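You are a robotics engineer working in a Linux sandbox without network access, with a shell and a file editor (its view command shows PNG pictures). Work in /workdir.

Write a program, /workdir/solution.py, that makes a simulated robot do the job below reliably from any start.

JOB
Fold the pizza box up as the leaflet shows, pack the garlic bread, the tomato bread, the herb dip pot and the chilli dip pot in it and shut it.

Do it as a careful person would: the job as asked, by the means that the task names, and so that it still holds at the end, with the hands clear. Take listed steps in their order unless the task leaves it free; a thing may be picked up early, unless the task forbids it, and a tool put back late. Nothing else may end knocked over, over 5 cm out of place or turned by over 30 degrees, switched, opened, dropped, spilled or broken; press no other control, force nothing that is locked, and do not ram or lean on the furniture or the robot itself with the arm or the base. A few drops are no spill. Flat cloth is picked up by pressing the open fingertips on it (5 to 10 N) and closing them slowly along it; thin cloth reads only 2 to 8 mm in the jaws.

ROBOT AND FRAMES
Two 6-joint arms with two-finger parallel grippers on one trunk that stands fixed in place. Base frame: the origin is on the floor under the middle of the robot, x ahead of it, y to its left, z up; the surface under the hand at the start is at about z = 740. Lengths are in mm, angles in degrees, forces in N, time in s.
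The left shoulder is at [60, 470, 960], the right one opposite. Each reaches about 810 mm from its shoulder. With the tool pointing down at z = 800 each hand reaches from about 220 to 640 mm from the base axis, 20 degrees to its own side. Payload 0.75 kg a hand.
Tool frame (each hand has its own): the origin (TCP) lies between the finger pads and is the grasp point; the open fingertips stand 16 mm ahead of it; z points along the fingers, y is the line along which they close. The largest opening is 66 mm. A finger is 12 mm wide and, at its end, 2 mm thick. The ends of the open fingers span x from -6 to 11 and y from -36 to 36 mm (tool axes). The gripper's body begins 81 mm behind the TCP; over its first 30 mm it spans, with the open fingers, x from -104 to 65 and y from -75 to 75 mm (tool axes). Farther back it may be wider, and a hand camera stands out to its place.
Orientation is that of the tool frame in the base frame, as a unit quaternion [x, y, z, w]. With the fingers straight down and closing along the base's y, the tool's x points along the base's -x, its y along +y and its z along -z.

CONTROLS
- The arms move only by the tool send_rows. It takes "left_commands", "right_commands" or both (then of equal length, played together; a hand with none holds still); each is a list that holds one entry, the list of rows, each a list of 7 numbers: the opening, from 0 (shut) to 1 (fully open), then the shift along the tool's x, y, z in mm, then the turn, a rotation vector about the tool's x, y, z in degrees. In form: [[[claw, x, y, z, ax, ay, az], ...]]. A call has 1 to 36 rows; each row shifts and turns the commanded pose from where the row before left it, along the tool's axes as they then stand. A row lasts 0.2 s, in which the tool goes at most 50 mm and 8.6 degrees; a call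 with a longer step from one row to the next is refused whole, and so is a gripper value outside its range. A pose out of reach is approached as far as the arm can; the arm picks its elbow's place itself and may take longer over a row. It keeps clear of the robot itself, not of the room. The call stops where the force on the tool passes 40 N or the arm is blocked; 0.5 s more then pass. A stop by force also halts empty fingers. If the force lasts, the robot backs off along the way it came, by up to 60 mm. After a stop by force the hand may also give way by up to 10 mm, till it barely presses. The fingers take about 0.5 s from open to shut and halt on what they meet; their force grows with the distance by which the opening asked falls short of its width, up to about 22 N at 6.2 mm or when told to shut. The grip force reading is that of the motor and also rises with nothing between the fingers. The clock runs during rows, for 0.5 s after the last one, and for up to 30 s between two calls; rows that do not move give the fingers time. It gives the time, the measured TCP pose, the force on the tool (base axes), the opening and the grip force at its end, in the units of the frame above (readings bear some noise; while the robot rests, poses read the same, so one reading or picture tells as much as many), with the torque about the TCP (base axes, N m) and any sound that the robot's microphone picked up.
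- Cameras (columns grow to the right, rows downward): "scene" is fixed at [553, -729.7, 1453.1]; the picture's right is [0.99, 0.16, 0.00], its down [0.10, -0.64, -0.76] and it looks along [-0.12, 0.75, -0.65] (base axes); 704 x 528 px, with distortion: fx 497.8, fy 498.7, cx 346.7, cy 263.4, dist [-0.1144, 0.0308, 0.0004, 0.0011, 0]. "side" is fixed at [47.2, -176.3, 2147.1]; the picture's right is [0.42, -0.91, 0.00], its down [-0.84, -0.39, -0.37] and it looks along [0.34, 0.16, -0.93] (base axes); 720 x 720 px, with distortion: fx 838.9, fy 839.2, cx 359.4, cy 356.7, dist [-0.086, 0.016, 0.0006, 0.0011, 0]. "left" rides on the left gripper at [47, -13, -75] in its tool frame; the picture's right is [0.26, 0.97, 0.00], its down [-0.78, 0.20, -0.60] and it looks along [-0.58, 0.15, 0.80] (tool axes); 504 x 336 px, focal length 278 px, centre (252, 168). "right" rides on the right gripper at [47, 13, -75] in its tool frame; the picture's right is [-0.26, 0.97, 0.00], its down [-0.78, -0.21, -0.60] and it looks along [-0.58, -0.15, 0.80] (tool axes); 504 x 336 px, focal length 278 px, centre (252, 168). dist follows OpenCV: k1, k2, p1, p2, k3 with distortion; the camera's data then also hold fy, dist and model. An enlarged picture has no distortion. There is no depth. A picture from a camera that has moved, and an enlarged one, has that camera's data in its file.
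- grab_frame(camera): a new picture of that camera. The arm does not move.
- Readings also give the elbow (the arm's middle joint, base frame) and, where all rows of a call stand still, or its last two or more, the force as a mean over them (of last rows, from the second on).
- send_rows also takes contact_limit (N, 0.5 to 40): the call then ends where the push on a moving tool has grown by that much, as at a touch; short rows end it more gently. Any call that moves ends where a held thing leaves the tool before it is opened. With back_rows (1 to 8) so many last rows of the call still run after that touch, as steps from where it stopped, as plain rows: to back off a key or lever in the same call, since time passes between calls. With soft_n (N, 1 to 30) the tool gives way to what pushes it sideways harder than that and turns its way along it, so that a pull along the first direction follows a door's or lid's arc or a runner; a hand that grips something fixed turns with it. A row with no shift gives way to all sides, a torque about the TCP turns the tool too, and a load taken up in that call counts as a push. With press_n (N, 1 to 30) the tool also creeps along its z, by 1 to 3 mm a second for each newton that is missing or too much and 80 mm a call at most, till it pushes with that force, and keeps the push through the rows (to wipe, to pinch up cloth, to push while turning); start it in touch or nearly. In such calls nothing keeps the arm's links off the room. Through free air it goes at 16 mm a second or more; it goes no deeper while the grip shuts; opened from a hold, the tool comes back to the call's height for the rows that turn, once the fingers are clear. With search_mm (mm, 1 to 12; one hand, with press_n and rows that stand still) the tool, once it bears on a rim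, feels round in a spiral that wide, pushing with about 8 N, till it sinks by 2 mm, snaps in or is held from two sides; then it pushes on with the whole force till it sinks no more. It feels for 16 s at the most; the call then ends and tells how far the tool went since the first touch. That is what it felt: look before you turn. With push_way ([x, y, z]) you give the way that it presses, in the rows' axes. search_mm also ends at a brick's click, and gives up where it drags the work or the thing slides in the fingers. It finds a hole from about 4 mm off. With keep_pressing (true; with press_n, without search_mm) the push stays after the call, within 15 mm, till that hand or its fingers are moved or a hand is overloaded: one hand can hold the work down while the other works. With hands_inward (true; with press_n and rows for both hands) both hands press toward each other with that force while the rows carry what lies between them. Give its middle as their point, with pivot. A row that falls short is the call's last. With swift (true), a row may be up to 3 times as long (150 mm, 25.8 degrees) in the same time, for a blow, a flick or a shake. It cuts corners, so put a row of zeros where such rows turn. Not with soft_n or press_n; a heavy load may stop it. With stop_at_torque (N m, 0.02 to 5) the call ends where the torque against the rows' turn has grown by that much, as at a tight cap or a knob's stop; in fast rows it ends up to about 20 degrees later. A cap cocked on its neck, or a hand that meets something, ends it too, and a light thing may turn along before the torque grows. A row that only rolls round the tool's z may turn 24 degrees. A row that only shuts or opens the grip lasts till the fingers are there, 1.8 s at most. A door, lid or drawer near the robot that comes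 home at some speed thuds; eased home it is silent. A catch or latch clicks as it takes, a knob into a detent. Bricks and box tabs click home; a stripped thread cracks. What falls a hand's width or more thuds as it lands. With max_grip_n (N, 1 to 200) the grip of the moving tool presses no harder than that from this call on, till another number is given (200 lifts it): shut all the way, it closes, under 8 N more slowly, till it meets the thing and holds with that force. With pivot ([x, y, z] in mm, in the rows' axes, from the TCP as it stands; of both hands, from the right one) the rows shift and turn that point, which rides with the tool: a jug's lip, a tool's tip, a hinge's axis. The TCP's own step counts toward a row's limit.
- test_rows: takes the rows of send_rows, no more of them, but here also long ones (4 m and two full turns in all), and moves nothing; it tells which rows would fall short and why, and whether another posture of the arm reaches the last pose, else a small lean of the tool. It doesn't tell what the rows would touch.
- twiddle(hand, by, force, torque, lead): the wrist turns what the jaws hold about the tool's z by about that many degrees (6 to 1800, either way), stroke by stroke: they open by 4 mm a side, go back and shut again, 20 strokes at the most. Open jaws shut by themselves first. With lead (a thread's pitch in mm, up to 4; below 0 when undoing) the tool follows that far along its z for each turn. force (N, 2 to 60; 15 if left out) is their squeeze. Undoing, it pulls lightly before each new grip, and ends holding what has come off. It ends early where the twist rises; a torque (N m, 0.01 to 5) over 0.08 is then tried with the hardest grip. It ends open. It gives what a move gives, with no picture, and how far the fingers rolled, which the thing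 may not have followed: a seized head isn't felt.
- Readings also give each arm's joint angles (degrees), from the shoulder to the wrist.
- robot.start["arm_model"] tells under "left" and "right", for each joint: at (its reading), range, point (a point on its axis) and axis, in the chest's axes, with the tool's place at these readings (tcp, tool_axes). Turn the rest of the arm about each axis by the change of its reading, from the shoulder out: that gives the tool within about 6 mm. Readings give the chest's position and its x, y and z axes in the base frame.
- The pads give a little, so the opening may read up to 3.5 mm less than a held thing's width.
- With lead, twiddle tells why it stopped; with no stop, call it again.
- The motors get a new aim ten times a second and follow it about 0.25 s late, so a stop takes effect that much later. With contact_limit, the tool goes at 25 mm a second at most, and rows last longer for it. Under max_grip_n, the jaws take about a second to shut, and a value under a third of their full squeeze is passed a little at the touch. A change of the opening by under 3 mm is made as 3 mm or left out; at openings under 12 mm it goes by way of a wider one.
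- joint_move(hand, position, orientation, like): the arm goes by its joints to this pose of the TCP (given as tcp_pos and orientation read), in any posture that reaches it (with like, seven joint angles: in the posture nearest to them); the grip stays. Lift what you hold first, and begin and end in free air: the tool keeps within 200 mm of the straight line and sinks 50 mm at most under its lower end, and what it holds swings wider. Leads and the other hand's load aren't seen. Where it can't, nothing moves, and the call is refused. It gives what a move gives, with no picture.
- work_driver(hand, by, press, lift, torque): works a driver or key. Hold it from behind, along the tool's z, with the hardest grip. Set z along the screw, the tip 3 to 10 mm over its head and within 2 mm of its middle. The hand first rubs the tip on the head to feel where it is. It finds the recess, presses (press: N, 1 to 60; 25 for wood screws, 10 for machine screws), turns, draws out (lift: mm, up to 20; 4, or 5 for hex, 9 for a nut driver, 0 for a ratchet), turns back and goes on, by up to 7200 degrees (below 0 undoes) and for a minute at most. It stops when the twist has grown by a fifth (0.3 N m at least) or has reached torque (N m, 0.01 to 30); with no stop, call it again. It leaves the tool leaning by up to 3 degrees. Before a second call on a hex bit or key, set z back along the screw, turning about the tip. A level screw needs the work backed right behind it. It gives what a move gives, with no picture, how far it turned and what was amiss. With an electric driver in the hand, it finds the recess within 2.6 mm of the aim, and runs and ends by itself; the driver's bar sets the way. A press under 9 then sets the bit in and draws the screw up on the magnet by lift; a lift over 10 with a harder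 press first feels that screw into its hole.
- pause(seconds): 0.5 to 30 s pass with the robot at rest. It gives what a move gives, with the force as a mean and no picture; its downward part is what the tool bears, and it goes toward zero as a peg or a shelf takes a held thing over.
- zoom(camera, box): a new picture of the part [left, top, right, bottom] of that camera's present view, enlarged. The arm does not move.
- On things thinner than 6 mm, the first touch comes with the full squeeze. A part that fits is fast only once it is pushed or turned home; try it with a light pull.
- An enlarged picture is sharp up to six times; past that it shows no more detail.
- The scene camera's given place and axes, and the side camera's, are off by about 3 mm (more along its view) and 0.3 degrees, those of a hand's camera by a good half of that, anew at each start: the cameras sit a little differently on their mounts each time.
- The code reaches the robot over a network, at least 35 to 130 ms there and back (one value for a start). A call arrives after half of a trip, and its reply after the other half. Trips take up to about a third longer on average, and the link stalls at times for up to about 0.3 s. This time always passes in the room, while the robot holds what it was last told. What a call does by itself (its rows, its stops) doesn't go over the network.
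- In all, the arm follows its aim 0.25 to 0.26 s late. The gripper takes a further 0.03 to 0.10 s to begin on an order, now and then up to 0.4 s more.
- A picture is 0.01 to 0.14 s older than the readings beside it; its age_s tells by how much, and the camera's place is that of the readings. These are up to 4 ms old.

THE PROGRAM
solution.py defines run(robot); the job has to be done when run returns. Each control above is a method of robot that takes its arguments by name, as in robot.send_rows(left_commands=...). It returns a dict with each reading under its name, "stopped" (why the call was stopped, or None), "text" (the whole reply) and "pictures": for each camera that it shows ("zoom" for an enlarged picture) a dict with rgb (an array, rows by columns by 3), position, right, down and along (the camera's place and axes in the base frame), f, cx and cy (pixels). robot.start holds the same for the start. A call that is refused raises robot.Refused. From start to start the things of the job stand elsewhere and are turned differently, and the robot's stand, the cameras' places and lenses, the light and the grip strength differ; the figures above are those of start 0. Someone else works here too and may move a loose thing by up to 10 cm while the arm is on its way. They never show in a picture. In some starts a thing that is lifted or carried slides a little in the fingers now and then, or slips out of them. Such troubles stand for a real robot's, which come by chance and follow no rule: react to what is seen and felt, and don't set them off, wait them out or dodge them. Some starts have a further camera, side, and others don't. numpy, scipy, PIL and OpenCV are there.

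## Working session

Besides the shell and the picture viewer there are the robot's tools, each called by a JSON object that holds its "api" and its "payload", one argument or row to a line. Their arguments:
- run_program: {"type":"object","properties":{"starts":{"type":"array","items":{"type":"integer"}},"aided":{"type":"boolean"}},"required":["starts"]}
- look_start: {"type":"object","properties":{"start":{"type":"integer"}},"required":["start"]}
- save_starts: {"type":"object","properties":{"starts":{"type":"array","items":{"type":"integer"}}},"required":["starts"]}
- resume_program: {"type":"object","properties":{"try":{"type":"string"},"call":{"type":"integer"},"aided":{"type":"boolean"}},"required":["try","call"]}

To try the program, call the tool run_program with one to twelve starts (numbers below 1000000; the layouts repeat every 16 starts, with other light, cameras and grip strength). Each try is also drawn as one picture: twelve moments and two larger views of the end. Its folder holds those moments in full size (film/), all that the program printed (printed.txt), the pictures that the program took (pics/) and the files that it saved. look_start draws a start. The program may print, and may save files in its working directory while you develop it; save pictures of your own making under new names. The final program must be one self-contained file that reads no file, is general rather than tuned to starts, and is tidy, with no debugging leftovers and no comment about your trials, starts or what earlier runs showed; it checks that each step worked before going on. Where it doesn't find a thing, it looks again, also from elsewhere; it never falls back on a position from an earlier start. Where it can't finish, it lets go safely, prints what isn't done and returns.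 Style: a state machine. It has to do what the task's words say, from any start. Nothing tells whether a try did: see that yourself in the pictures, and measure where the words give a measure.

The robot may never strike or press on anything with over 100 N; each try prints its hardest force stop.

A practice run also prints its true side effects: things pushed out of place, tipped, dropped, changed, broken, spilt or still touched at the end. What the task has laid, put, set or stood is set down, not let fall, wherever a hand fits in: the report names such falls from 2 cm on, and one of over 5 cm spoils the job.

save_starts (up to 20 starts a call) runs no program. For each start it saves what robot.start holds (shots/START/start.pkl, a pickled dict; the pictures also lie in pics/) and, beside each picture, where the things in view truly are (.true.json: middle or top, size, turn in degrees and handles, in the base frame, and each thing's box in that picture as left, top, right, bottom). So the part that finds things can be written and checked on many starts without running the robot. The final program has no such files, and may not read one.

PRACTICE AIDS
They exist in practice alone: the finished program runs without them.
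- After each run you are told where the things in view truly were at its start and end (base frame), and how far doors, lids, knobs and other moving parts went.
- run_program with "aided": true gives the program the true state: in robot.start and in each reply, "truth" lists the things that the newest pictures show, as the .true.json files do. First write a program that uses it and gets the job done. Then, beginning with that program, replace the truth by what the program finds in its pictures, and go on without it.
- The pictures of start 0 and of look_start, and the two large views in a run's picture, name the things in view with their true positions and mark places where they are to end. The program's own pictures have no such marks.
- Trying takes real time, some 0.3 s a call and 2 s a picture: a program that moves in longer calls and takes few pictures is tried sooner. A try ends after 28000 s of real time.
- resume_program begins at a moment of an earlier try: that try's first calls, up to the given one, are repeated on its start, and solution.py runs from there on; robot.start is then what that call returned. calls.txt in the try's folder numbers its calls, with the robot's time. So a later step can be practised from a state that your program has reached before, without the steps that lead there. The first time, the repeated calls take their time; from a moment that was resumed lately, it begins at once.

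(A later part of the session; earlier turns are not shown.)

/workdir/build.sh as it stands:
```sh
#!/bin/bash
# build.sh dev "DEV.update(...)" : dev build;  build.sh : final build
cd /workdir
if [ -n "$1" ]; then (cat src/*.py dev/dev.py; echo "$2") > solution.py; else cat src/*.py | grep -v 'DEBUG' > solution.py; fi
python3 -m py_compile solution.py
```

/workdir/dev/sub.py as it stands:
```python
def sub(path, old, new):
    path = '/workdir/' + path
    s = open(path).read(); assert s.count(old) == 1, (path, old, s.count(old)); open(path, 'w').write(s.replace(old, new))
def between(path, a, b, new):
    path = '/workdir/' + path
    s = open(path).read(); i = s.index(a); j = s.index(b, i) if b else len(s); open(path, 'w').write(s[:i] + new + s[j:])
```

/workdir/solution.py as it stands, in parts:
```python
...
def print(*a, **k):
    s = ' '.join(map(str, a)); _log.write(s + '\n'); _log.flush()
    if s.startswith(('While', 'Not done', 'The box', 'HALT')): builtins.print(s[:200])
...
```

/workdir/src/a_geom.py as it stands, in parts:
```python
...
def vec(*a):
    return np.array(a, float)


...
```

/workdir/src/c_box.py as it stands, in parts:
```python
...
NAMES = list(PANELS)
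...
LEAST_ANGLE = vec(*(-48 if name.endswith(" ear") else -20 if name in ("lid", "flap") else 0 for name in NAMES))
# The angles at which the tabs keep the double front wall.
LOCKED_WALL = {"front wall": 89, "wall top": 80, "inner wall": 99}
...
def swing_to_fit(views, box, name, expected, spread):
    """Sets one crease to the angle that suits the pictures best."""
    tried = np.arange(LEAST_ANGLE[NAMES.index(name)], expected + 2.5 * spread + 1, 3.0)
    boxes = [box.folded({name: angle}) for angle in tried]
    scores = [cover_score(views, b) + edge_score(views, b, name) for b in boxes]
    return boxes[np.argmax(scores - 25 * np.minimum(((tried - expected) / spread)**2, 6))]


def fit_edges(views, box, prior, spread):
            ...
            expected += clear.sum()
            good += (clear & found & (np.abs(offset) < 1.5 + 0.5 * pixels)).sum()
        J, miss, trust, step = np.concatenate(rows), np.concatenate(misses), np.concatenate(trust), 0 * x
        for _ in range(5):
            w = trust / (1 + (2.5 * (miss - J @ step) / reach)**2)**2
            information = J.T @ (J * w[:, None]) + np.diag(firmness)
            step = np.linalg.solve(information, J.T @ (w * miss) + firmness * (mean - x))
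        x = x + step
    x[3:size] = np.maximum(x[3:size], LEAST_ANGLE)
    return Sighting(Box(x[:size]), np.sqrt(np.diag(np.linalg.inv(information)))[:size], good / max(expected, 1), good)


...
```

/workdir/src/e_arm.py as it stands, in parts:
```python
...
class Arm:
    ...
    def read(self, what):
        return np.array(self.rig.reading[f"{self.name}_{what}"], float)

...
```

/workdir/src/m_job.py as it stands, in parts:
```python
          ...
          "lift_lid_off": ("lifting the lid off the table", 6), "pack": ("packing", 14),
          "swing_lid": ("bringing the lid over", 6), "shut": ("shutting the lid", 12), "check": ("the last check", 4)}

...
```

```bash
cd /workdir && python3 - <<'EOF'
exec(open('dev/sub.py').read())
sub('src/c_box.py','''# The angles at which the tabs keep''','''MOST_ANGLE = vec(*(90 if name == "back wall" else np.inf for name in NAMES))
# The angles at which the tabs keep''')
sub('src/c_box.py','''    tried = np.arange(LEAST_ANGLE[NAMES.index(name)], expected + 2.5 * spread + 1, 3.0)
''','''    k = NAMES.index(name)
    tried = np.arange(LEAST_ANGLE[k], min(expected + 2.5 * spread, MOST_ANGLE[k]) + 1, 3.0)
''')
sub('src/c_box.py','x[3:size] = np.maximum(x[3:size], LEAST_ANGLE)','x[3:size] = np.clip(x[3:size], LEAST_ANGLE, MOST_ANGLE)')
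sub('src/m_job.py','"check": ("the last check", 4)','"check": ("the last check", 6)')
EOF
./build.sh dev "DEV.update(max_trouble=99)"; cat dev/dryall.sh; grep -n '^== ' runs/142_start5042/log.txt | tail -12; cat src/g_fold.py | grep -v DEBUG
```

```text
#!/bin/bash
# dryall.sh run:call ... : dry runs, condensed
cd /workdir
one() { r=${1%%:*}; n=${1##*:}; python3 dev/dry.py "${r}" $n > /tmp/dry_$r.txt 2>&1; }
export -f one
printf '%s\n' "$@" | xargs -P2 -I{} bash -c 'one {}'
for a in "$@"; do r=${a%%:*}; echo "$r: slides $(grep -c '^slide' /tmp/dry_$r.txt) $(grep '^==' /tmp/dry_$r.txt | tail -1 | cut -c1-40) | $(grep 'posture\|prop\|lacks' /tmp/dry_$r.txt | awk '$1!="posture" || $3<6' | tr -s ' \n' ' ' | cut -c1-150) | $(grep -A1 'While\|Not done\|The box\|Error' /tmp/dry_$r.txt | tr '\n' ' ' | cut -c1-200)"; done
170:== pack @624 t=1381 real=909
179:== pack @651 t=1420 real=932
188:== pack @677 t=1470 real=965
202:== pack @714 t=1545 real=1013
211:== pack @740 t=1589 real=1037
212:== swing_lid @740 t=1589 real=1037
219:== shut @766 t=1640 real=1074
222:== shut @777 t=1678 real=1101
223:== check @777 t=1678 real=1101
228:== check @791 t=1716 real=1120
233:== check @804 t=1750 real=1138
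238:== check @817 t=1786 real=1156
# ------------------------------------------------------------------- folding

# Where on its crease each panel is worked, and how far it reaches from there.
CREASES = {"near wall": (vec(-91.5, 40, 1.5), 48), "far wall": (vec(91.5, 40, 1.5), 48),
           "near wing": (vec(-87.2, -282, 1.5), 39.8), "far wing": (vec(87.2, -282, 1.5), 39.8),
           "inner wall": (vec(0, 151.3, 1.5), 47.4), "flap": (vec(0, -327.5, 1.5), 38.3)}
# The least angle for each. The wings have to clear the side walls, while the flap has to stay springy.
LID_EDGES = {"far wing": 89, "near wing": 89, "flap": 62}
# Only friction lifts a flat panel's edge. If it slips off, the outer finger dips lower, or the hand rolls more slowly.
BRISK, SLOW = np.linspace(3.5, 44.5, 8), np.r_[0:14:1.5, 16, 20:45:4.9]
PRYING_WAYS = ((0, BRISK), (0.7, BRISK), (0, SLOW), (0.7, SLOW))


def heading(angle, out=Y):
    """The way along a panel that has risen from `out` by an angle, and the way out of its outer face."""
    return out * cos(angle) + Z * sin(angle), out * sin(angle) - Z * cos(angle)


def on_inner_wall(wall, slope, r, off):
    """A point r along the inner wall and `off` outside it, given the slopes of front wall and inner wall."""
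    along, outside = heading(slope)
    return vec(0, 96.3, 1.5) + 47.7 * heading(wall)[0] + 7 * heading((wall + slope) / 2)[0] + r * along + off * outside


def on_lid(wall, lid, s, off=0):
    """A point s along the lid and `off` outside it, given the angles of back wall and lid."""
    along, outside = heading(wall + lid, -Y)
    return vec(0, -96.5, 1.5) + 48 * heading(wall, -Y)[0] + s * along + off * outside


class Folder(Worker):
    """The ways of folding card."""

    def pry(self, arm, name, hold=None):
        """Lifts a flat panel a little: one finger presses behind its crease, the other levers its edge up."""
        (crease, length), out = CREASES[name], PANELS[name][1]

        def lever(R, roll, width):
            T = turn(cross(out, Z), roll)
            return At(crease + (length - 61.5) * out + 1.5 * Z + corner_lift(R) + T @ out * width / 2, T @ R)

        def way(R):
            last = lever(R, 12, OPEN)
            pressing = [lever(R, *stage)._replace(push=-21 * Z) for stage in ((-2.6, OPEN), (22, 58), (44, 40))]
            return pressing + [last._replace(p=last.p + 60 * Z)]

        R = self.prepare(on_box(arm, across(out), way), hold)
        dip, rolls = PRYING_WAYS[self.tries[name] % len(PRYING_WAYS) if self.box[name] < 4 else 0]
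        self.tries[name] += 1
        start, level = lever(R, -4, OPEN), -4
        self.go(arm, At(start.p + 7 * Z, start.R))
        arm.settle()
        self.unsure[name] = (20, 10)
        with suppress(Stopped):
            self.go(arm, At(start.p + 1.5 * Z, step=4), At(push=-21 * Z))
            while level < 0 and arm.read("wrist_torque") @ self.box.B @ cross(out, Z) > -0.3:
                level += 0.6
                self.go(arm, lever(R, level, OPEN))
            self.go(arm, lever(R, level - dip, OPEN)._replace(push=-21 * Z - 4.5 * out))
            arm.grip(0, max_grip_n=17)
            behind = np.clip(arm.width() - length, 0, 26)
            widths = [behind * cos(roll) + math.sqrt(length**2 - (behind * sin(roll))**2) for roll in rolls]
            arm.gap = min(widths[-1] - 3, widths[0] - 8)
            self.go(arm, *(lever(R, roll, width)._replace(push=-21 * Z - 4.5 * out * (roll < 20))
                           for roll, width in zip(rolls, widths)), At(push=-14 * Z, rows=5))
        # The pressing fingertip digs into the card, and comes out of it as the hand rolls back.
        rolled = np.linalg.norm(rotvec(arm.aimed()[1] @ (self.box.B @ R).T))
        self.go(arm, At(gap=min(arm.width() + 8, OPEN), push=-4 * Z, rows=4),
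                *(lever(R, roll, OPEN)._replace(gap=OPEN, push=NO_PUSH, rows=3) for roll in (30, 12) if roll < rolled), max_grip_n=200)
        arm.leave(OPEN)

    def bend(self, arm, name, past, seconds, rest, hold=None, deepest=26):
        """Pinches a raised panel, stands it up and rolls it `past` the upright for some seconds."""
        (crease, length), out = CREASES[name], PANELS[name][1]

        def pinched(R, angle, roll=0):
            along, outside = heading(angle, out)
            depth = min(deepest, length * sin(max(self.box[name], 14)) - 4.5)
            width = (depth * cos(angle) + CARD) / sin(angle)
            T = turn(cross(out, Z), roll)
            p = length * along + 1.5 * outside - out * width / 2 - depth * Z
            return At(crease + T @ p, T @ R, min(width + 22, OPEN))

        def way(R):
            return [pinched(R, max(self.box[name], 14))] + [pinched(R, 90, roll) for roll in (0, past / 2, past)]

        R = self.prepare(on_box(arm, across(out), way), hold)
        self.go(arm, way(R)[0])
        arm.settle(1.5)
        self.unsure[name] = (rest, 14)
        arm.grip(0, max_grip_n=200)
        rising = [pinched(R, angle) for angle in np.linspace(max(self.box[name], 14), 90, 8)[1:]]
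        rolling = [pinched(R, 90, roll) for roll in np.linspace(0, past, 2 + past // 7)]
        self.go(arm, *(s._replace(gap=0, push=-3 * Z) for s in rising + rolling))
        if seconds:
            self.rig.wait(seconds)
        self.go(arm, *(s._replace(gap=0) for s in rolling[-2::-1]))
        arm.leave(40)

    def press_over(self, arm, name, end, hold):
        """Presses a panel that stands about half way over on to its parent, so that it rests a little past upright."""
        (crease, length), out = CREASES[name], PANELS[name][1]

        def pressing(R, angle, share=1.0):
            along, outside = heading(angle, out)
            return At(crease + (length - 9) * along + 2.5 * outside - 25.5 * out, R, 50, -share * max(angle - 80, 0) * 0.16 * outside)

        def behind(R):
            edge = length * cos(min(self.box[name], 80)) + 8
            return At(crease + (edge - 25.5) * out + max((length - 7) * sin(self.box[name]) - 7, 8) * Z, R, 50)

        R = self.prepare(on_box(arm, across(out), lambda R: [behind(R), pressing(R, 90), pressing(R, end)]), hold)
        self.unsure[name] = (0.66 * end - 10, 12)
        self.go(arm, behind(R))
        self.go(arm, *(pressing(R, angle) for angle in np.linspace(80, end, 10)), step=6)
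        self.rig.wait(8)
        self.go(arm, *(pressing(R, angle, 0.5) for angle in np.linspace(end, 70, 8)[1:]))
        arm.leave()

    def ear_move(self, arm, name):
        """Pinching an ear from above and turning the hand about its crease."""
        out, ahead = SIDES[name.split()[0]] * X, PANELS[name][1]

        def turned(posture, angle, gap=None):
            flip, lean, tilt = posture
            T = turn(cross(out, ahead), angle)
            R = turn(Y, -tilt) @ turn(X, lean) @ T @ axes(flip * ahead)
            slack, inward = 6 + 30 * abs(R[2, 1]), T @ -out
            p = (91.5 + 28.5 * cos(self.box[PANELS[name][0]])) * out + 93.2 * ahead + 30 * Z + 44 * T @ ahead + inward * (slack - 3) / 4 + 16 * R[:, 2]
            return At(p, R, gap or slack, inward * angle / 100)

        options = [(0.6 * abs(lean) + tilt, (flip, lean * -arm.side, tilt))
                   for flip in (1, -1) for lean in (0, 8, 16, 24, 30, -10) for tilt in (0, 8)]
        return on_box(arm, options, lambda posture: [turned(posture, min(self.box[name], 0), 30)] + [
            turned(posture, angle) for angle in (30, 60, 90, 120, 152)]), turned

    def turn_ear(self, arm, name, hold):
        move, turned = self.ear_move(arm, name)
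        posture = self.prepare(move, hold, inset=72)
        start, wall = min(self.box[name], 90), PANELS[name][0]
        self.go(arm, turned(posture, start, 30)._replace(push=NO_PUSH))
        arm.settle(1.5)
        self.unsure.update({name: (start, 25), wall: (self.box[wall] - 3, 6)})
        self.pinch(arm, f"the {name}")
        self.unsure[name] = (88, 20)
        arm.grip(turned(posture, start).gap, 4)
        self.go(arm, *(turned(posture, angle) for angle in np.linspace(start, 152, 16)[1:]))
        self.rig.wait(7)
        with suppress(Stopped):
            self.go(arm, *(turned(posture, angle) for angle in np.linspace(152, 90, 5)[1:]))
        arm.leave(24)

    def lift_front(self):
        """Gets a finger under the inner wall's edge, pinches it and draws the front wall up by it."""
        arm = self.left

        def scooping(R, wall, slope, beyond, tilt=25, gap=OPEN):
            edge = on_inner_wall(wall, slope, 47.7, 1.5)
            tip = vec(0, edge[1] + beyond, max(edge[2] - 15, 1)) + corner_lift(R)
            return At(tip - heading(-tilt)[0] * gap / 2, turn(X, -tilt) @ R, gap)

        def pinched(R, wall, slope, width):
            return At(on_inner_wall(wall, slope, 47.7, 1.5) - Y * width / 2 - 14 * Z, R, 0)

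        def way(R):
            wall, slope = self.box["front wall"], min(self.box.slope("inner wall"), 90)
            return [scooping(R, wall, slope, 8), scooping(R, wall, slope, -9),
                    scooping(R, max(wall + 4, 12), max(slope + 4, 32), -7, 15, 50)] + [
                pinched(R, *stage) for stage in ((20, 45, 14), (45, 70, 6), (70, 90, 3), (88, 105, 3)) if stage[0] > wall + 4]

        R = self.prepare(on_box(arm, across(Y), way), "floor from behind", 90, self.locking_moves())
        first, *rest = way(R)
        self.go(arm, At(first.p + 5 * Z))
        arm.settle(1.5)
        self.unsure.update({"front wall": (10, 15), "wall top": (13, 6), "inner wall": (7, 7)})
        self.go(arm, first._replace(push=-3 * Z, rows=3), rest[0], rest[1]._replace(push=NO_PUSH), *rest[2:], step=5, max_grip_n=200)
        self.pinch(arm, "the inner wall")
        self.unsure["front wall"] = (50, 15)
        self.rig.wait(5)
        self.go(arm, pinched(R, 65, 80, 3), step=8)
        arm.leave(OPEN, 40)

    def locking_moves(self):
        """The left hand squeezing the double wall, and the right one lying across its top,
        with its camera on one side of the near wall or the other."""
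        def lying(posture):
            u, spin, lean = posture
            R, top = turn(Z, spin) @ axes(Y, -lean * Y), vec(u, 102, 58)
            return [At(top + vec(0, -100, 62), R, 0), At(top + 14 * Z, R, 0), At(top, R, 0, -28 * Z)]

        return [on_box(self.left, [(0, axes(X)), (5, axes(-X))], lambda R: [At(vec(0, 150, 90), R), At(vec(0, 90, 16), R)]),
                on_box(self.right, [(abs(lean - 72) / 2, (u, spin, lean)) for lean in (72, 67, 76)
                                    for u, spin in ((-50, 0), (-80, -13))], lying, TOUCHING)]

    def roll_front(self):
        """Rolls the inner wall over the ears into the box and leaves the double wall squeezed."""
        arm, (squeezing, lying) = self.left, self.locking_moves()

        def pushing(R, wall, slope, gap=None, force=0, tilt=15, clear=0):
            if slope <= 105:
                tip = on_inner_wall(wall, slope, 47.7, 1.5) + vec(0, 9 + clear, -12)
            else:
                slack = 4 * max(sin(slope), 0) + 3 * np.clip((230 - slope) / 40, 0, 1)
                tip = on_inner_wall(wall, slope, 38, 2.5) + (slack + clear) * Y
            gap = gap or min(OPEN, (101 - tip[1]) / cos(tilt))
            return At(tip + heading(-tilt)[0] * gap / 2, turn(X, -tilt) @ R, gap, -force * heading(slope)[1])

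        def righting(R, wall, clear=0):
            tip = vec(0, 99 + 47.7 * cos(wall) + clear, np.clip(47.7 * sin(wall) - 14, 2, 28))
            return At(tip - heading(-35)[0] * OPEN / 2, turn(X, -35) @ R, OPEN, -4 * Y * (wall > 80))

        def way(R):
            wall, slope = self.box["front wall"], self.box.slope("inner wall")
            stages = [(65, 85, 50, 1), (75, 105, 50, 1), (84, 120, 60, 2), (87, 135, 66, 2), (88, 150, 66, 2),
                      (88, 165, 66, 3), (88, 180, 66, 4), (88, 195, 56, 4), (88, 210, None, 5), (88, 225, None, 5, 8),
                      (89, 240, None, 5, 0)]
            if slope - wall > 55:
                # An inner wall that has been rolled before is too limp to draw the front wall up.
                return [righting(R, min(wall, 80), 10), righting(R, (wall + 88) / 2), righting(R, 88)] + [
                    pushing(R, *stage) for stage in stages[-3:]]
            return [pushing(R, wall, slope, 50 if slope < 105 else OPEN, clear=clear) for clear in (10, 0)] + [
                pushing(R, *stage) for stage in stages if stage[1] > slope + 3]

        R = self.prepare(on_box(arm, squeezing.options, way, TOUCHING), "floor from behind", 90, [lying], 50)
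        self.unsure.update({"front wall": (65, 25), "wall top": (55, 20), "inner wall": (65, 30)})
        self.go(arm, way(R)[0])
        self.go(arm, *way(R)[1:], step=6)
        self.squeeze_front(R)

    def squeeze_front(self, R):
        """Squeezes the double wall. The hand rolls meanwhile, which lifts the tabs over the floor to their slots."""
        arm = self.left

        def squeezing(tilt, width, rows=4):
            return At(vec(0, 98, 49) + turn(X, tilt) @ vec(0, -width / 2, -30), turn(X, tilt) @ R, 0, 3 * Y, rows=rows)

        for _ in range(3):
            gap = arm.width() + 12
            tip = vec(0, ((arm.pose()[0] - self.box.origin) @ self.box.V) - arm.width() / 2 + 2, 16)
            self.go(arm, At(tip + heading(14)[0] * gap / 2, turn(X, 14) @ R, gap, 4 * Y, rows=4))
            self.go(arm, squeezing(14, 26, 5), At(rows=2), squeezing(9, 19), squeezing(4, 14), squeezing(0, 11),
                    squeezing(-5, 9), At(rows=2), squeezing(0, 9)._replace(push=NO_PUSH), At(rows=2))
            if 4 < arm.width() < 11:
                return
        raise Trouble("the inner wall has not gone in")

    def press_tabs_home(self):
        """The right hand presses on the double wall's top while the left one drags the inner wall down."""
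        left, right, lying = self.left, self.right, self.locking_moves()[1]
        clicks, gripped = self.rig.clicks, left.aimed()[0]
        self.release()
        far, near, down = lying.way(self.posture_for(lying), self.box)
        right.move(At(right.aimed()[0] - 80 * self.box.V + 30 * Z))
        self.swing(right, far)
        for ahead in (0, 5, -3):
            right.move(At(near.p + ahead * self.box.V))
            right.settle()
            right.move(At(down.p + ahead * self.box.V, step=3), At(push=-16 * Z, rows=4))
            for force in (24, 29):
                if right.read("contact_force")[2] < 28:
                    right.move(At(push=-force * Z, rows=3), At(rows=2))
            left.move(At(gripped - 7 * Z, push=-23 * Z, rows=5), At(rows=2))
            left.move(At(push=NO_PUSH), At(gripped, gap=14, rows=3), At(rows=2))
            if self.rig.clicks == clicks:
                left.grip(0, 3)
            right.move(At(push=NO_PUSH), At(near.p))
            if self.rig.clicks > clicks:
                break
        right.move(far)
        left.leave(50)
        if self.rig.clicks > clicks:
            self.box = self.box.folded({"wall top": 86, "inner wall": 94})
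            self.unsure = {"front wall": (88, 6)}

    def seat_inner_wall(self):
        """Presses the locked inner wall all the way down with the tips of the left hand."""
        arm, top = self.left, vec(0, 90, 51)
        R = self.prepare(on_box(arm, across(X, (0, 8, 16)), lambda R: [At(top + corner_lift(R), R, 30)]), inset=80)
        self.go(arm, At(top + corner_lift(R) + 12 * Z), At(top + corner_lift(R), step=4), At(push=-28 * Z, rows=3))
        self.rig.wait(8)
        arm.leave()

    def lift_lid(self):
        """Takes the flap, draws back wall and lid upright, and lays them back for the work on wings and flap."""
        arm = self.right

        def holding(R, wall, lid, pull=0, r=19):
            return At(on_lid(wall, lid, 183) + r * heading(60, -Y)[0], turn(X, 30) @ R, 0, pull * heading(wall + lid, -Y)[0])

        def way(R):
            wall, lid = self.box["back wall"], self.box["lid"]
            edge = on_lid(wall, lid, 183) + 38.3 * heading(wall + lid + max(self.box["flap"], 16), -Y)[0]
            return [At(edge + vec(0, 7, -8), turn(X, 20) @ R, 28), holding(R, wall, lid, r=28), holding(R, wall, lid)] + [
                holding(R, *stage) for stage in ((20, 3, 2), (40, 5, 4), (62, 8, 7), (82, 10, 10)) if stage[0] > wall + 5]

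        R = self.prepare(on_box(arm, across(Y, (0, 8, 16)), way, TOUCHING), "floor from the front")
        around, standing, deeper, *rising = way(R)
        self.go(arm, around)
        arm.settle(1.5)
        self.unsure.update({"flap": (20, 15)})
        arm.grip(0, max_grip_n=200)
        self.go(arm, standing, step=6)
        self.go(arm, At(gap=13, rows=3), deeper._replace(gap=13, rows=3))
        self.pinch(arm, "the flap")
        self.unsure.update({"back wall": (20, 20), "lid": (0, 10), "flap": (5, 15)})
        self.go(arm, *rising, step=12)
        self.pinch(arm, "the flap")
        self.go(arm, *(holding(R, *stage) for stage in ((62, 8, 4), (40, 5, 3), (20, 3, 3), (0, 0, 3))), step=12)
        arm.move(At(push=-5 * Z))
        self.box, self.unsure = as_held(self.box, "lid"), {"flap": (25, 15)}
        self.hold("lid")
        arm.leave(30)

    def prop_lid(self, hold):
        """Lifts the lid by its near wing, so that it stays far enough off the table for a hand to get under it."""
        arm = self.right

        def holding(posture, wall, lid, pull=0):
            roll, follow = posture
            return At(on_lid(wall, lid, 60, -20) - 83 * X, turn(X, 18 - follow * (wall + lid)) @ turn(Y, roll) @ axes(Y), 0,
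                      pull * heading(wall + lid, -Y)[0])

        def way(posture):
            wall = self.box["back wall"]
            return [holding(posture, wall, self.box["lid"])._replace(gap=30)] + [
                holding(posture, *stage) for stage in ((22, 3, 3), (42, 5, 6), (66, 6, 8)) if stage[0] > wall]

        options = [(20 * (0.7 - follow) + abs(roll - 6) / 4, (roll, follow)) for roll in (6, -3, -10) for follow in (0.7, 0.55, 0.4)]
        posture = self.prepare(on_box(arm, options, way, TOUCHING), hold)
        self.go(arm, way(posture)[0])
        self.pinch(arm, "the wing")
        self.unsure.update({"back wall": (20, 12), "lid": (0, 6), "near wing": (92, 8)})
        self.go(arm, *way(posture)[1:], step=10)
        self.rig.wait(8)
        self.go(arm, holding(posture, 48, 4, 3), holding(posture, 32, 1), step=10)
        arm.leave(30)

    def closing_moves(self):
        """The right hand pushing the lid up and over from below, and the left one keeping the box in place."""
        def pushing(wall, lid, s, lean, gap, force=0):
            return At(on_lid(wall, lid, s, 2.5) - heading(lean)[0] * gap / 2, turn(X, lean) @ axes(X), gap, force * Y)

        def under(_):
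            wall = min(self.box.slope("lid"), 40)
            stages = [(18, 1, 165, 64, 0), (28, 4, 165, 68, 0), (45, 10, 150, 70, 0), (58, 15, 115, 72, 20),
                      (68, 17, 80, 72, 50, 1), (78, 18, 60, 72, 66, 3), (90, 18, 57, 72, 66, 5)]
            first = pushing(max(wall - 5, 4), 0, 168, np.interp(wall, [9, 18], [50, 66]), 0)
            return [At(first.p + vec(0, -50, 60), turn(X, 50) @ axes(X), 0), At(first.p + vec(0, -38, 3), first.R, 0),
                    first] + [pushing(*stage) for stage in stages if stage[0] > wall]

        def over(_):
            return [pushing(*stage) for stage in ((90, 38, 54, 62, 66, 6), (90, 55, 52, 50, 66, 6), (90, 66, 54, 42, 66, 3))]

        def stopping(R):
            return [At(vec(0, 93, 27), R, 28)] + [
                At(vec(0, 98.5, z) + heading(180 - lean)[0] * gap / 2, turn(X, -lean) @ R, gap, -force * Y)
                for lean, gap, z, force in ((0, 26, 32, 3), (20, 40, 34, 5), (40, 50, 36, 5), (60, 40, 36, 5), (60, 28, 36, 5))]

        return (on_box(self.left, across(Y, (0,)), stopping, TOUCHING),
                on_box(self.right, [(0, None)], under, TOUCHING), on_box(self.right, [(0, None)], over, TOUCHING))

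    def bring_lid_over(self):
        """Pushes the back wall up and the lid over till its wings have entered the box."""
        left, right, (stopping, under, over) = self.left, self.right, self.closing_moves()
        R = self.prepare(stopping, inset=100, also=(under, over))
        pinching, *stop = stopping.way(R, self.box)
        left.move(pinching)
        self.pinch(left, "the front wall", DOUBLE_WALL)
        left.move(At(push=-6 * Z))
        high, low, *rising = under.way(None, self.box)
        self.swing(right, high, 130)
        right.move(low)
        self.unsure.update({"back wall": (50, 25), "lid": (20, 20)})
        right.move(*rising, step=8)
        left.move(stop[0]._replace(rows=4), *stop[1:])
        for station in over.way(None, self.box):
            self.rig.play({right: right.line([station], 8), left: left.line([At(push=-station.push)])})
        away = At(stop[-1].p + 36 * self.box.V + 10 * Z, push=NO_PUSH)
        self.rig.play({right: right.line([At(push=NO_PUSH)]), left: left.line([away])})
        self.box = self.box.folded({"back wall": 89, "lid": 62})
        self.unsure.update({"back wall": (89, 3), "lid": (62, 10)})

    def tucking_move(self):
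        """One finger on the lid takes it down while the other tucks the flap in behind the front wall."""
        def forked(R, slope, s, lean, gap, back=0, down=0):
            tip = on_lid(89, 91 - slope, s, 2)
            return At(tip + heading(-lean)[0] * gap / 2, turn(X, -lean) @ R, gap, -back * Y - down * Z)

        def way(R):
            slope = max(180 - self.box.slope("lid"), 15)
            s = np.interp(self.box["flap"], [35, 70], [174, 159])
            return [forked(R, *stage) for stage in (
                (slope + 4, s, 20, 60), ((slope + 15) / 2, s, 20, 58), (15, s, 20, 56), (15, 153, 27, 46, 1),
                (14, 147, 34, 36, 2), (8, 146, 38, 34, 2, 1), (7, 149, 12, 44, 0, 1), (6, 149, 8, OPEN, 0, 2),
                (0, 149, 8, OPEN, 0, 5))]

        return on_box(self.left, across(Y, (0, 8)), way, TOUCHING)

    def back_up_lid(self):
        """Puts the right hand behind a lid that stands ajar, so that the box cannot slide away."""
        behind = self.closing_moves()[2].way(None, self.box)[-1]._replace(push=NO_PUSH)
        self.swing(self.right, behind._replace(p=behind.p + self.box.B @ vec(0, -50, 40)))
        self.unsure.update({"back wall": (88, 4), "lid": (max(self.box["lid"], 60), 10)})
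        self.right.move(behind, step=8)

    def press_lid_shut(self):
        """Shuts the lid. The flap springs against the inner wall and holds it down."""
        arm, move = self.left, self.tucking_move()
        posture = self.hover(move, 40)
        if self.box.slope("lid") < 138:
            self.unsure.update({"back wall": (60, 25), "lid": (35, 20), "near wing": (90, 12), "far wing": (90, 12)})
            raise Trouble("the wings have not entered the box")
        stations = move.way(posture, self.box)
        self.unsure.update({"back wall": (87, 4), "lid": (90, 15), "flap": (85, 15)})
        arm.move(*(station._replace(rows=5) for station in stations[:6]), step=5)
        arm.move(*(station._replace(rows=4) for station in stations[6:]), At(push=-7 * Z, rows=3), step=5)
        self.rig.wait(8)
        self.right.move(At(self.right.aimed()[0] + self.box.B @ vec(0, -40, 40), push=NO_PUSH))
        arm.move(At(push=NO_PUSH, rows=3), At(arm.aimed()[0] + 120 * Z), step=8)
```

```bash
cd /workdir && dev/dryall.sh 142_start5042:766 2>&1 | cut -c1-300; ./build.sh && wc -l solution.py && grep -n -i 'debug\|DEV\b\|truth\|open(\|pickle\|start [0-9]\|trial\|earlier run' solution.py; grep -n '^\s*#' solution.py | cut -c1-170; sed -n 1,30p solution.py; python3 - <<'EOF'
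import ast,builtins
src=open('/workdir/solution.py').read(); t=ast.parse(src)
import symtable
top=symtable.symtable(src,'s','exec'); defined={s.get_name() for s in top.get_symbols() if s.is_assigned() or s.is_imported() or s.is_namespace()}
used=set()
def walk(tb):
    for s in tb.get_symbols():
        if s.is_referenced() and (s.is_global() or tb is top): used.add(s.get_name())
    for c in tb.get_children(): walk(c)
walk(top)
print('undefined',{u for u in used-defined if not hasattr(builtins,u)}); print('unused',defined-used)
attrs={n.attr for n in ast.walk(t) if isinstance(n,ast.Attribute)}
print('unused methods',[f.name for c in t.body if isinstance(c,ast.ClassDef) for f in c.body if isinstance(f,ast.FunctionDef) and f.name not in attrs and not f.name.startswith('__')])
def locs(tb):
    if tb.get_type()=='function':
        free={n for c in tb.get_children() for n in allnames(c)}
        for s in tb.get_symbols():
            if s.is_local() and not s.is_referenced() and s.get_name() not in free and s.get_name() not in ('_','self','.0'): print('unused local',tb.get_name(),s.get_name())
    for c in tb.get_children(): locs(c)
def allnames(tb): return {s.get_name() for s in tb.get_symbols()}|{n for c in tb.get_children() for n in allnames(c)}
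locs(top)
EOF
```

```text
142_start5042: slides 0 == check @777 t=28 cpu=0 [419.8 123.   - |  | The box is folded, packed and shut. 
2191 solution.py
31:# ------------------------------------------------------------------ geometry
96:# ---------------------------------------------------------------- kinematics
165:# ------------------------------------------------------------------- cameras
167:# The logarithms of the blue table's red and blue over its green.
280:# ------------------------------------------------------------------- the box
294:# Each panel's parent, its way out from the crease, and its outline, which begins on that crease.
295:# Base and back wall both have their angle taken from the table, as the base can tip about their crease.
296:# In the flat blank, u runs across it to the far side and v along it from the lid to the front wall.
316:# The angles at which the tabs keep the double front wall.
446:# ------------------------------------------------- finding the box in pictures
591:# ------------------------------------------------------ the things to be packed
593:# Length, width and height, and the place in the box.
691:# ------------------------------------------------------------------ the room
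748:# ---------------------------------------------------------------------- arms
753:# A station: place, axes, opening, push, the longest step and the fewest rows on the way there,
754:# and how much more room than usual the hand is to leave the box.
760:# The hand as balls (place from the fingertips, radius): first the shut fingers, then the body.
1033:# ------------------------------------------------- planning, looking and holding
1035:# A move that one arm may make in several postures. `options` lists (cost, posture), `way(posture, box)`
1036:# gives its stations in the room, and the balls from index `shun` on have to keep clear of the box.
1042:# The share of the way by which dragged card stays behind the fingers.
1044:# The least that the jaws read with both layers of the front wall between them.
1105:    # Planning
1261:            # A pinch works the inner wall up a little, and a push takes it down again.
1268:    # Looking
1320:    # Holding and getting ready
1385:# ------------------------------------------------------------------- folding
1387:# Where on its crease each panel is worked, and how far it reaches from there.
1391:# The least angle for each. The wings have to clear the side walls, while the flap has to stay springy.
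1393:# Only friction lifts a flat panel's edge. If it slips off, the outer finger dips lower, or the hand rolls more slowly.
1450:        # The pressing fingertip digs into the card, and comes out of it as the hand rolls back.
1602:                # An inner wall that has been rolled before is too limp to draw the front wall up.
1804:# ------------------------------------------------------------------- the job
1806:# The hand's turn about the vertical, its pitch and roll, and the camera's distance from the blank.
1809:# The turn of the hand's heading, the camera's distance, how far from a thing's last place it seeks, and the least match.
1813:# The states in their order, each with what it achieves and how often it may be entered.
1953:            # From the front its three creases are hard to tell apart, so the next look measures them again.
2015:        # In the box, fingers that lean farther would bear on the front wall or bend an ear back.
2093:        # The hand may have nudged the box on its way down.
"""Folds a pizza box from its blank, packs two breads and two dip pots in it and shuts it."""
import math
from collections import Counter, namedtuple
from contextlib import suppress
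from itertools import product

import cv2
import numpy as np
from scipy.ndimage import distance_transform_edt, map_coordinates
from scipy.optimize import least_squares
from scipy.spatial.distance import cdist
from scipy.spatial.transform import Rotation

TABLE = 740.0
X, Y, Z = np.eye(3)
HANDS = ("left", "right")


class Trouble(Exception):
    """A move has not gone as planned."""


class Stopped(Trouble):
    """The robot has cut a move short."""


class NoRoom(Trouble):
    """A move cannot be made wherever the box is put."""


undefined set()
unused {'run', '_'}
unused methods ['survey', 'find_things', 'raise_walls', 'fold_ears', 'raise_front', 'lock_front', 'raise_lid', 'fold_wings', 'lift_lid_off', 'pack', 'swing_lid', 'shut', 'check']
unused local jacobian step
unused local pair name
unused local pair parent
unused local pair out
unused local pair outline
unused local frames i
unused local surface lid
unused local swing_to_fit views
unused local swing_to_fit box
unused local track locked
unused local track free
unused local search_thing box
unused local redness thing
unused local search_things matches
unused local genexpr spot
unused local sweep start
unused local sweep q
unused local sweep gap
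unused local play i
unused local across out
unused local across leans
unused local from_behind tilts
unused local can_slide goal
unused local slide_box rows
unused local way R
unused local way box
unused local lambda R
unused local pry behind
unused local way R
```

{"api": "run_program", "payload": {
  "starts": [246,247,248,249,250,251,252,253,254,255,256,257]
}}

```text
start 246: the program ran to its end; ended at 1647 s after 743 calls; force stops 1, the hardest at 40 N; side effects: none; picture: runs/143_start246/film.png
truly, at the start (base frame, mm): pizza box middle [474.0, 84.0, 741.0], turned 155.0 degrees; garlic bread middle [414.0, 384.0, 750.0], turned -88.0 degrees; pizza box inside top [474.0, 83.0, 743.0], turned 155.0 degrees; tomato bread middle [621.0, 368.0, 750.0], turned -78.0 degrees; herb dip pot middle [651.0, -157.0, 751.0], turned -111.0 degrees; chilli dip pot middle [659.0, -254.0, 751.0], turned -135.0 degrees; pump plunger middle [455.0, -548.0, 811.0], turned -90.0 degrees; pizza box right front ear middle [420.0, 244.0, 741.0], turned to -0.0 degrees (shut 90.0, open 0.0); drip tray middle [410.0, -735.0, 749.0], turned -88.0 degrees; pump barrel middle [455.0, -492.0, 794.0], turned -90.0 degrees; pizza box right side middle [369.0, 133.0, 741.0], turned to 0.0 degrees (shut 90.0, open 0.0); pizza box front wall middle [525.0, 194.0, 741.0], turned to -0.0 degrees (shut 90.0, open 0.0); pizza box wall top middle [536.0, 219.0, 741.0], turned to -0.0 degrees (shut 90.0, open 0.0); pizza box inner wall middle [547.0, 244.0, 741.0], turned to 0.0 degrees (shut 90.0, open 0.0); pump plunger middle [455.0, -438.0, 811.0], turned -90.0 degrees; pump barrel middle [455.0, -382.0, 794.0], turned -90.0 degrees
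truly, at the end (base frame, mm): pizza box middle [424.0, 208.0, 741.0], turned -179.0 degrees; garlic bread middle [456.0, 240.0, 753.0], turned 2.0 degrees; pizza box inside top [424.0, 207.0, 743.0], turned -179.0 degrees; tomato bread middle [387.0, 237.0, 753.0], turned 2.0 degrees; herb dip pot middle [460.0, 159.0, 754.0], turned -51.0 degrees; chilli dip pot middle [390.0, 157.0, 754.0], turned -75.0 degrees; pump barrel middle [455.0, -382.0, 794.0], turned -90.0 degrees; pump plunger middle [455.0, -438.0, 811.0], turned -90.0 degrees; pump barrel middle [455.0, -492.0, 794.0], turned -90.0 degrees; pump plunger middle [455.0, -548.0, 811.0], turned -90.0 degrees; pizza box wall top middle [422.0, 302.0, 790.0], turned to 84.8 degrees (shut 90.0, open 0.0); pizza box right front ear middle [360.0, 301.0, 766.0], turned to 89.6 degrees (shut 90.0, open 0.0); pizza box front wall middle [422.0, 305.0, 766.0], turned to 89.4 degrees (shut 90.0, open 0.0); pizza box inner wall middle [422.0, 298.0, 767.0], turned to 94.3 degrees (shut 90.0, open 0.0); pizza box lid flap middle [422.0, 294.0, 767.0], turned to 86.3 degrees (shut 90.0, open 0.0); pizza box left front ear middle [484.0, 303.0, 766.0], turned to 89.6 degrees (shut 90.0, open 0.0)
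truly, parts that move: pizza box right front ear turns from 90 (shut) to 0 (open) degrees: -0 at the start, -32 to 153.8 on the way, 89.6 at the end; pizza box right side turns from 90 (shut) to 0 (open) degrees: 0 at the start, 0 to 147.7 on the way, 89.5 at the end; pizza box front wall turns from 90 (shut) to 0 (open) degrees: -0 at the start, -0.2 to 90.5 on the way, 89.4 at the end; pizza box wall top turns from 90 (shut) to 0 (open) degrees: -0 at the start, -0.1 to 97.3 on the way, 84.8 at the end; pizza box inner wall turns from 90 (shut) to 0 (open) degrees: 0 at the start, -3.1 to 106.3 on the way, 94.3 at the end; pizza box lid flap turns from 90 (shut) to 0 (open) degrees: 0 at the start, -25.5 to 125.6 on the way, 86.3 at the end; pizza box lid turns from 90 (shut) to 0 (open) degrees: 0 at the start, -10.6 to 93.4 on the way, 93.4 at the end; pizza box left lid wing turns from 90 (shut) to 0 (open) degrees: 0 at the start, 0 to 172 on the way, 102 at the end
While folding wings and flap: stopped in row 1 (left hand): the force on the tool passed its limit at 40 N (the readings are from after the stop); the commanded pose is now the measured one
The box is folded, packed and shut.

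start 247: the program ran to its end; ended at 1722 s after 786 calls; force stops 0; side effects: none; picture: runs/143_start247/film.png
truly, at the start (base frame, mm): pizza box middle [488.0, 145.0, 741.0], turned 171.0 degrees; garlic bread middle [342.0, 406.0, 750.0], turned -54.0 degrees; pizza box inside top [488.0, 144.0, 743.0], turned 171.0 degrees; tomato bread middle [632.0, 476.0, 750.0], turned -93.0 degrees; herb dip pot middle [453.0, -300.0, 751.0], turned -60.0 degrees; chilli dip pot middle [591.0, -276.0, 751.0], turned -118.0 degrees; pizza box right lid wing middle [345.0, -74.0, 741.0], turned to 0.0 degrees (shut 90.0, open 0.0); pizza box inner wall middle [517.0, 318.0, 741.0], turned to 0.0 degrees (shut 90.0, open 0.0); pizza box wall top middle [512.0, 292.0, 741.0], turned to -0.0 degrees (shut 90.0, open 0.0); pizza box right front ear middle [394.0, 285.0, 741.0], turned to -0.0 degrees (shut 90.0, open 0.0); pizza box front wall middle [508.0, 265.0, 741.0], turned to -0.0 degrees (shut 90.0, open 0.0); pizza box lid middle [450.0, -88.0, 741.0], turned to 0.0 degrees (shut 90.0, open 0.0); pizza box right back ear middle [355.0, 45.0, 741.0], turned to 0.0 degrees (shut 90.0, open 0.0); pizza box lid flap middle [433.0, -197.0, 741.0], turned to 0.0 degrees (shut 90.0, open 0.0); pizza box back wall middle [469.0, 26.0, 741.0], turned to -0.0 degrees (shut 90.0, open 0.0); pizza box left front ear middle [622.0, 248.0, 741.0], turned to -0.0 degrees (shut 90.0, open 0.0)
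truly, at the end (base frame, mm): pizza box middle [433.0, 122.0, 741.0], turned -180.0 degrees; garlic bread middle [470.0, 154.0, 753.0], turned -180.0 degrees; pizza box inside top [433.0, 120.0, 743.0], turned -180.0 degrees; tomato bread middle [399.0, 155.0, 753.0], turned 3.0 degrees; herb dip pot middle [466.0, 69.0, 754.0], turned -59.0 degrees; chilli dip pot middle [394.0, 71.0, 754.0], turned -86.0 degrees; pump barrel middle [355.0, -492.0, 794.0], turned -90.0 degrees; pump plunger middle [355.0, -438.0, 811.0], turned -90.0 degrees; pump barrel middle [355.0, -382.0, 794.0], turned -90.0 degrees; pump plunger middle [355.0, -548.0, 811.0], turned -90.0 degrees; sauce jar middle [520.0, -545.0, 780.0], turned -93.0 degrees; pizza box wall top middle [433.0, 216.0, 790.0], turned to 83.8 degrees (shut 90.0, open 0.0); pizza box right front ear middle [371.0, 215.0, 766.0], turned to 89.6 degrees (shut 90.0, open 0.0); pump lid middle [511.0, -416.0, 768.0], turned -86.0 degrees; pizza box front wall middle [433.0, 219.0, 766.0], turned to 89.4 degrees (shut 90.0, open 0.0); pizza box inner wall middle [433.0, 212.0, 767.0], turned to 95.3 degrees (shut 90.0, open 0.0)
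truly, parts that move: pizza box right lid wing turns from 90 (shut) to 0 (open) degrees: 0 at the start, 0 to 167.5 on the way, 87.8 at the end; pizza box inner wall turns from 90 (shut) to 0 (open) degrees: 0 at the start, -1.7 to 106.7 on the way, 95.3 at the end; pizza box wall top turns from 90 (shut) to 0 (open) degrees: -0 at the start, -0.1 to 97.4 on the way, 83.8 at the end; pizza box right front ear turns from 90 (shut) to 0 (open) degrees: -0 at the start, -30.6 to 151.4 on the way, 89.6 at the end; pizza box front wall turns from 90 (shut) to 0 (open) degrees: -0 at the start, -0.2 to 90.5 on the way, 89.4 at the end; pizza box lid turns from 90 (shut) to 0 (open) degrees: 0 at the start, -14 to 93.8 on the way, 93.8 at the end; pizza box right back ear turns from 90 (shut) to 0 (open) degrees: 0 at the start, -30.6 to 152.6 on the way, 90 at the end; pizza box lid flap turns from 90 (shut) to 0 (open) degrees: 0 at the start, -25.2 to 125.8 on the way, 86 at the end
The box is folded, packed and shut.

start 248: the program ran to its end; ended at 1710 s after 767 calls; force stops 1, the hardest at 40 N; side effects: none; picture: runs/143_start248/film.png
truly, at the start (base frame, mm): pizza box middle [446.0, 170.0, 741.0], turned -176.0 degrees; garlic bread middle [613.0, 402.0, 750.0], turned -90.0 degrees; pizza box inside top [446.0, 169.0, 743.0], turned -176.0 degrees; tomato bread middle [649.0, 506.0, 750.0], turned -90.0 degrees; herb dip pot middle [519.0, -301.0, 751.0], turned -71.0 degrees; chilli dip pot middle [684.0, -240.0, 751.0], turned -134.0 degrees; pizza box right lid wing middle [358.0, -76.0, 741.0], turned to 0.0 degrees (shut 90.0, open 0.0); pizza box right side middle [330.0, 162.0, 741.0], turned to 0.0 degrees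 (shut 90.0, open 0.0); pizza box right front ear middle [321.0, 284.0, 741.0], turned to -0.0 degrees (shut 90.0, open 0.0); pizza box lid middle [464.0, -65.0, 741.0], turned to 0.0 degrees (shut 90.0, open 0.0); pizza box front wall middle [437.0, 291.0, 741.0], turned to -0.0 degrees (shut 90.0, open 0.0); pizza box right back ear middle [340.0, 42.0, 741.0], turned to 0.0 degrees (shut 90.0, open 0.0); pizza box lid flap middle [472.0, -176.0, 741.0], turned to 0.0 degrees (shut 90.0, open 0.0); pizza box wall top middle [434.0, 318.0, 741.0], turned to -0.0 degrees (shut 90.0, open 0.0); pizza box inner wall middle [432.0, 345.0, 741.0], turned to 0.0 degrees (shut 90.0, open 0.0); pizza box back wall middle [455.0, 50.0, 741.0], turned to -0.0 degrees (shut 90.0, open 0.0)
truly, at the end (base frame, mm): pizza box middle [423.0, 216.0, 741.0], turned -179.0 degrees; garlic bread middle [454.0, 247.0, 753.0], turned 1.0 degrees; tomato bread middle [384.0, 247.0, 753.0], turned 2.0 degrees; herb dip pot middle [459.0, 164.0, 754.0], turned -70.0 degrees; chilli dip pot middle [390.0, 160.0, 754.0], turned -72.0 degrees; pump barrel middle [455.0, -492.0, 794.0], turned -90.0 degrees; pump barrel middle [455.0, -382.0, 794.0], turned -90.0 degrees; pump plunger middle [455.0, -438.0, 811.0], turned -90.0 degrees; pump plunger middle [455.0, -548.0, 811.0], turned -90.0 degrees; pizza box wall top middle [422.0, 310.0, 790.0], turned to 86.4 degrees (shut 90.0, open 0.0); pizza box right front ear middle [359.0, 309.0, 766.0], turned to 89.6 degrees (shut 90.0, open 0.0); pizza box front wall middle [422.0, 313.0, 766.0], turned to 89.4 degrees (shut 90.0, open 0.0); pizza box inner wall middle [422.0, 306.0, 766.0], turned to 92.7 degrees (shut 90.0, open 0.0);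 pizza box lid flap middle [422.0, 301.0, 763.0], turned to 85.8 degrees (shut 90.0, open 0.0); pizza box left front ear middle [484.0, 310.0, 766.0], turned to 89.6 degrees (shut 90.0, open 0.0); pizza box right side middle [331.0, 215.0, 766.0], turned to 89.5 degrees (shut 90.0, open 0.0)
truly, parts that move: pizza box right lid wing turns from 90 (shut) to 0 (open) degrees: 0 at the start, 0 to 172 on the way, 92.1 at the end; pizza box right side turns from 90 (shut) to 0 (open) degrees: 0 at the start, 0 to 150.2 on the way, 89.5 at the end; pizza box right front ear turns from 90 (shut) to 0 (open) degrees: -0 at the start, -42.3 to 151.4 on the way, 89.6 at the end; pizza box lid turns from 90 (shut) to 0 (open) degrees: 0 at the start, -10.9 to 94 on the way, 94 at the end; pizza box front wall turns from 90 (shut) to 0 (open) degrees: -0 at the start, -0.2 to 90.5 on the way, 89.4 at the end; pizza box right back ear turns from 90 (shut) to 0 (open) degrees: 0 at the start, -42.3 to 151.5 on the way, 89.5 at the end; pizza box lid flap turns from 90 (shut) to 0 (open) degrees: 0 at the start, -25.7 to 126 on the way, 85.8 at the end; pizza box wall top turns from 90 (shut) to 0 (open) degrees: -0 at the start, -0.1 to 97.3 on the way, 86.4 at the end
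While raising back wall and lid: stopped in row 6 (left hand): the force on the tool passed its limit at 40 N (the readings are from after the stop); the commanded pose is now the measured one
The box is folded, packed and shut.

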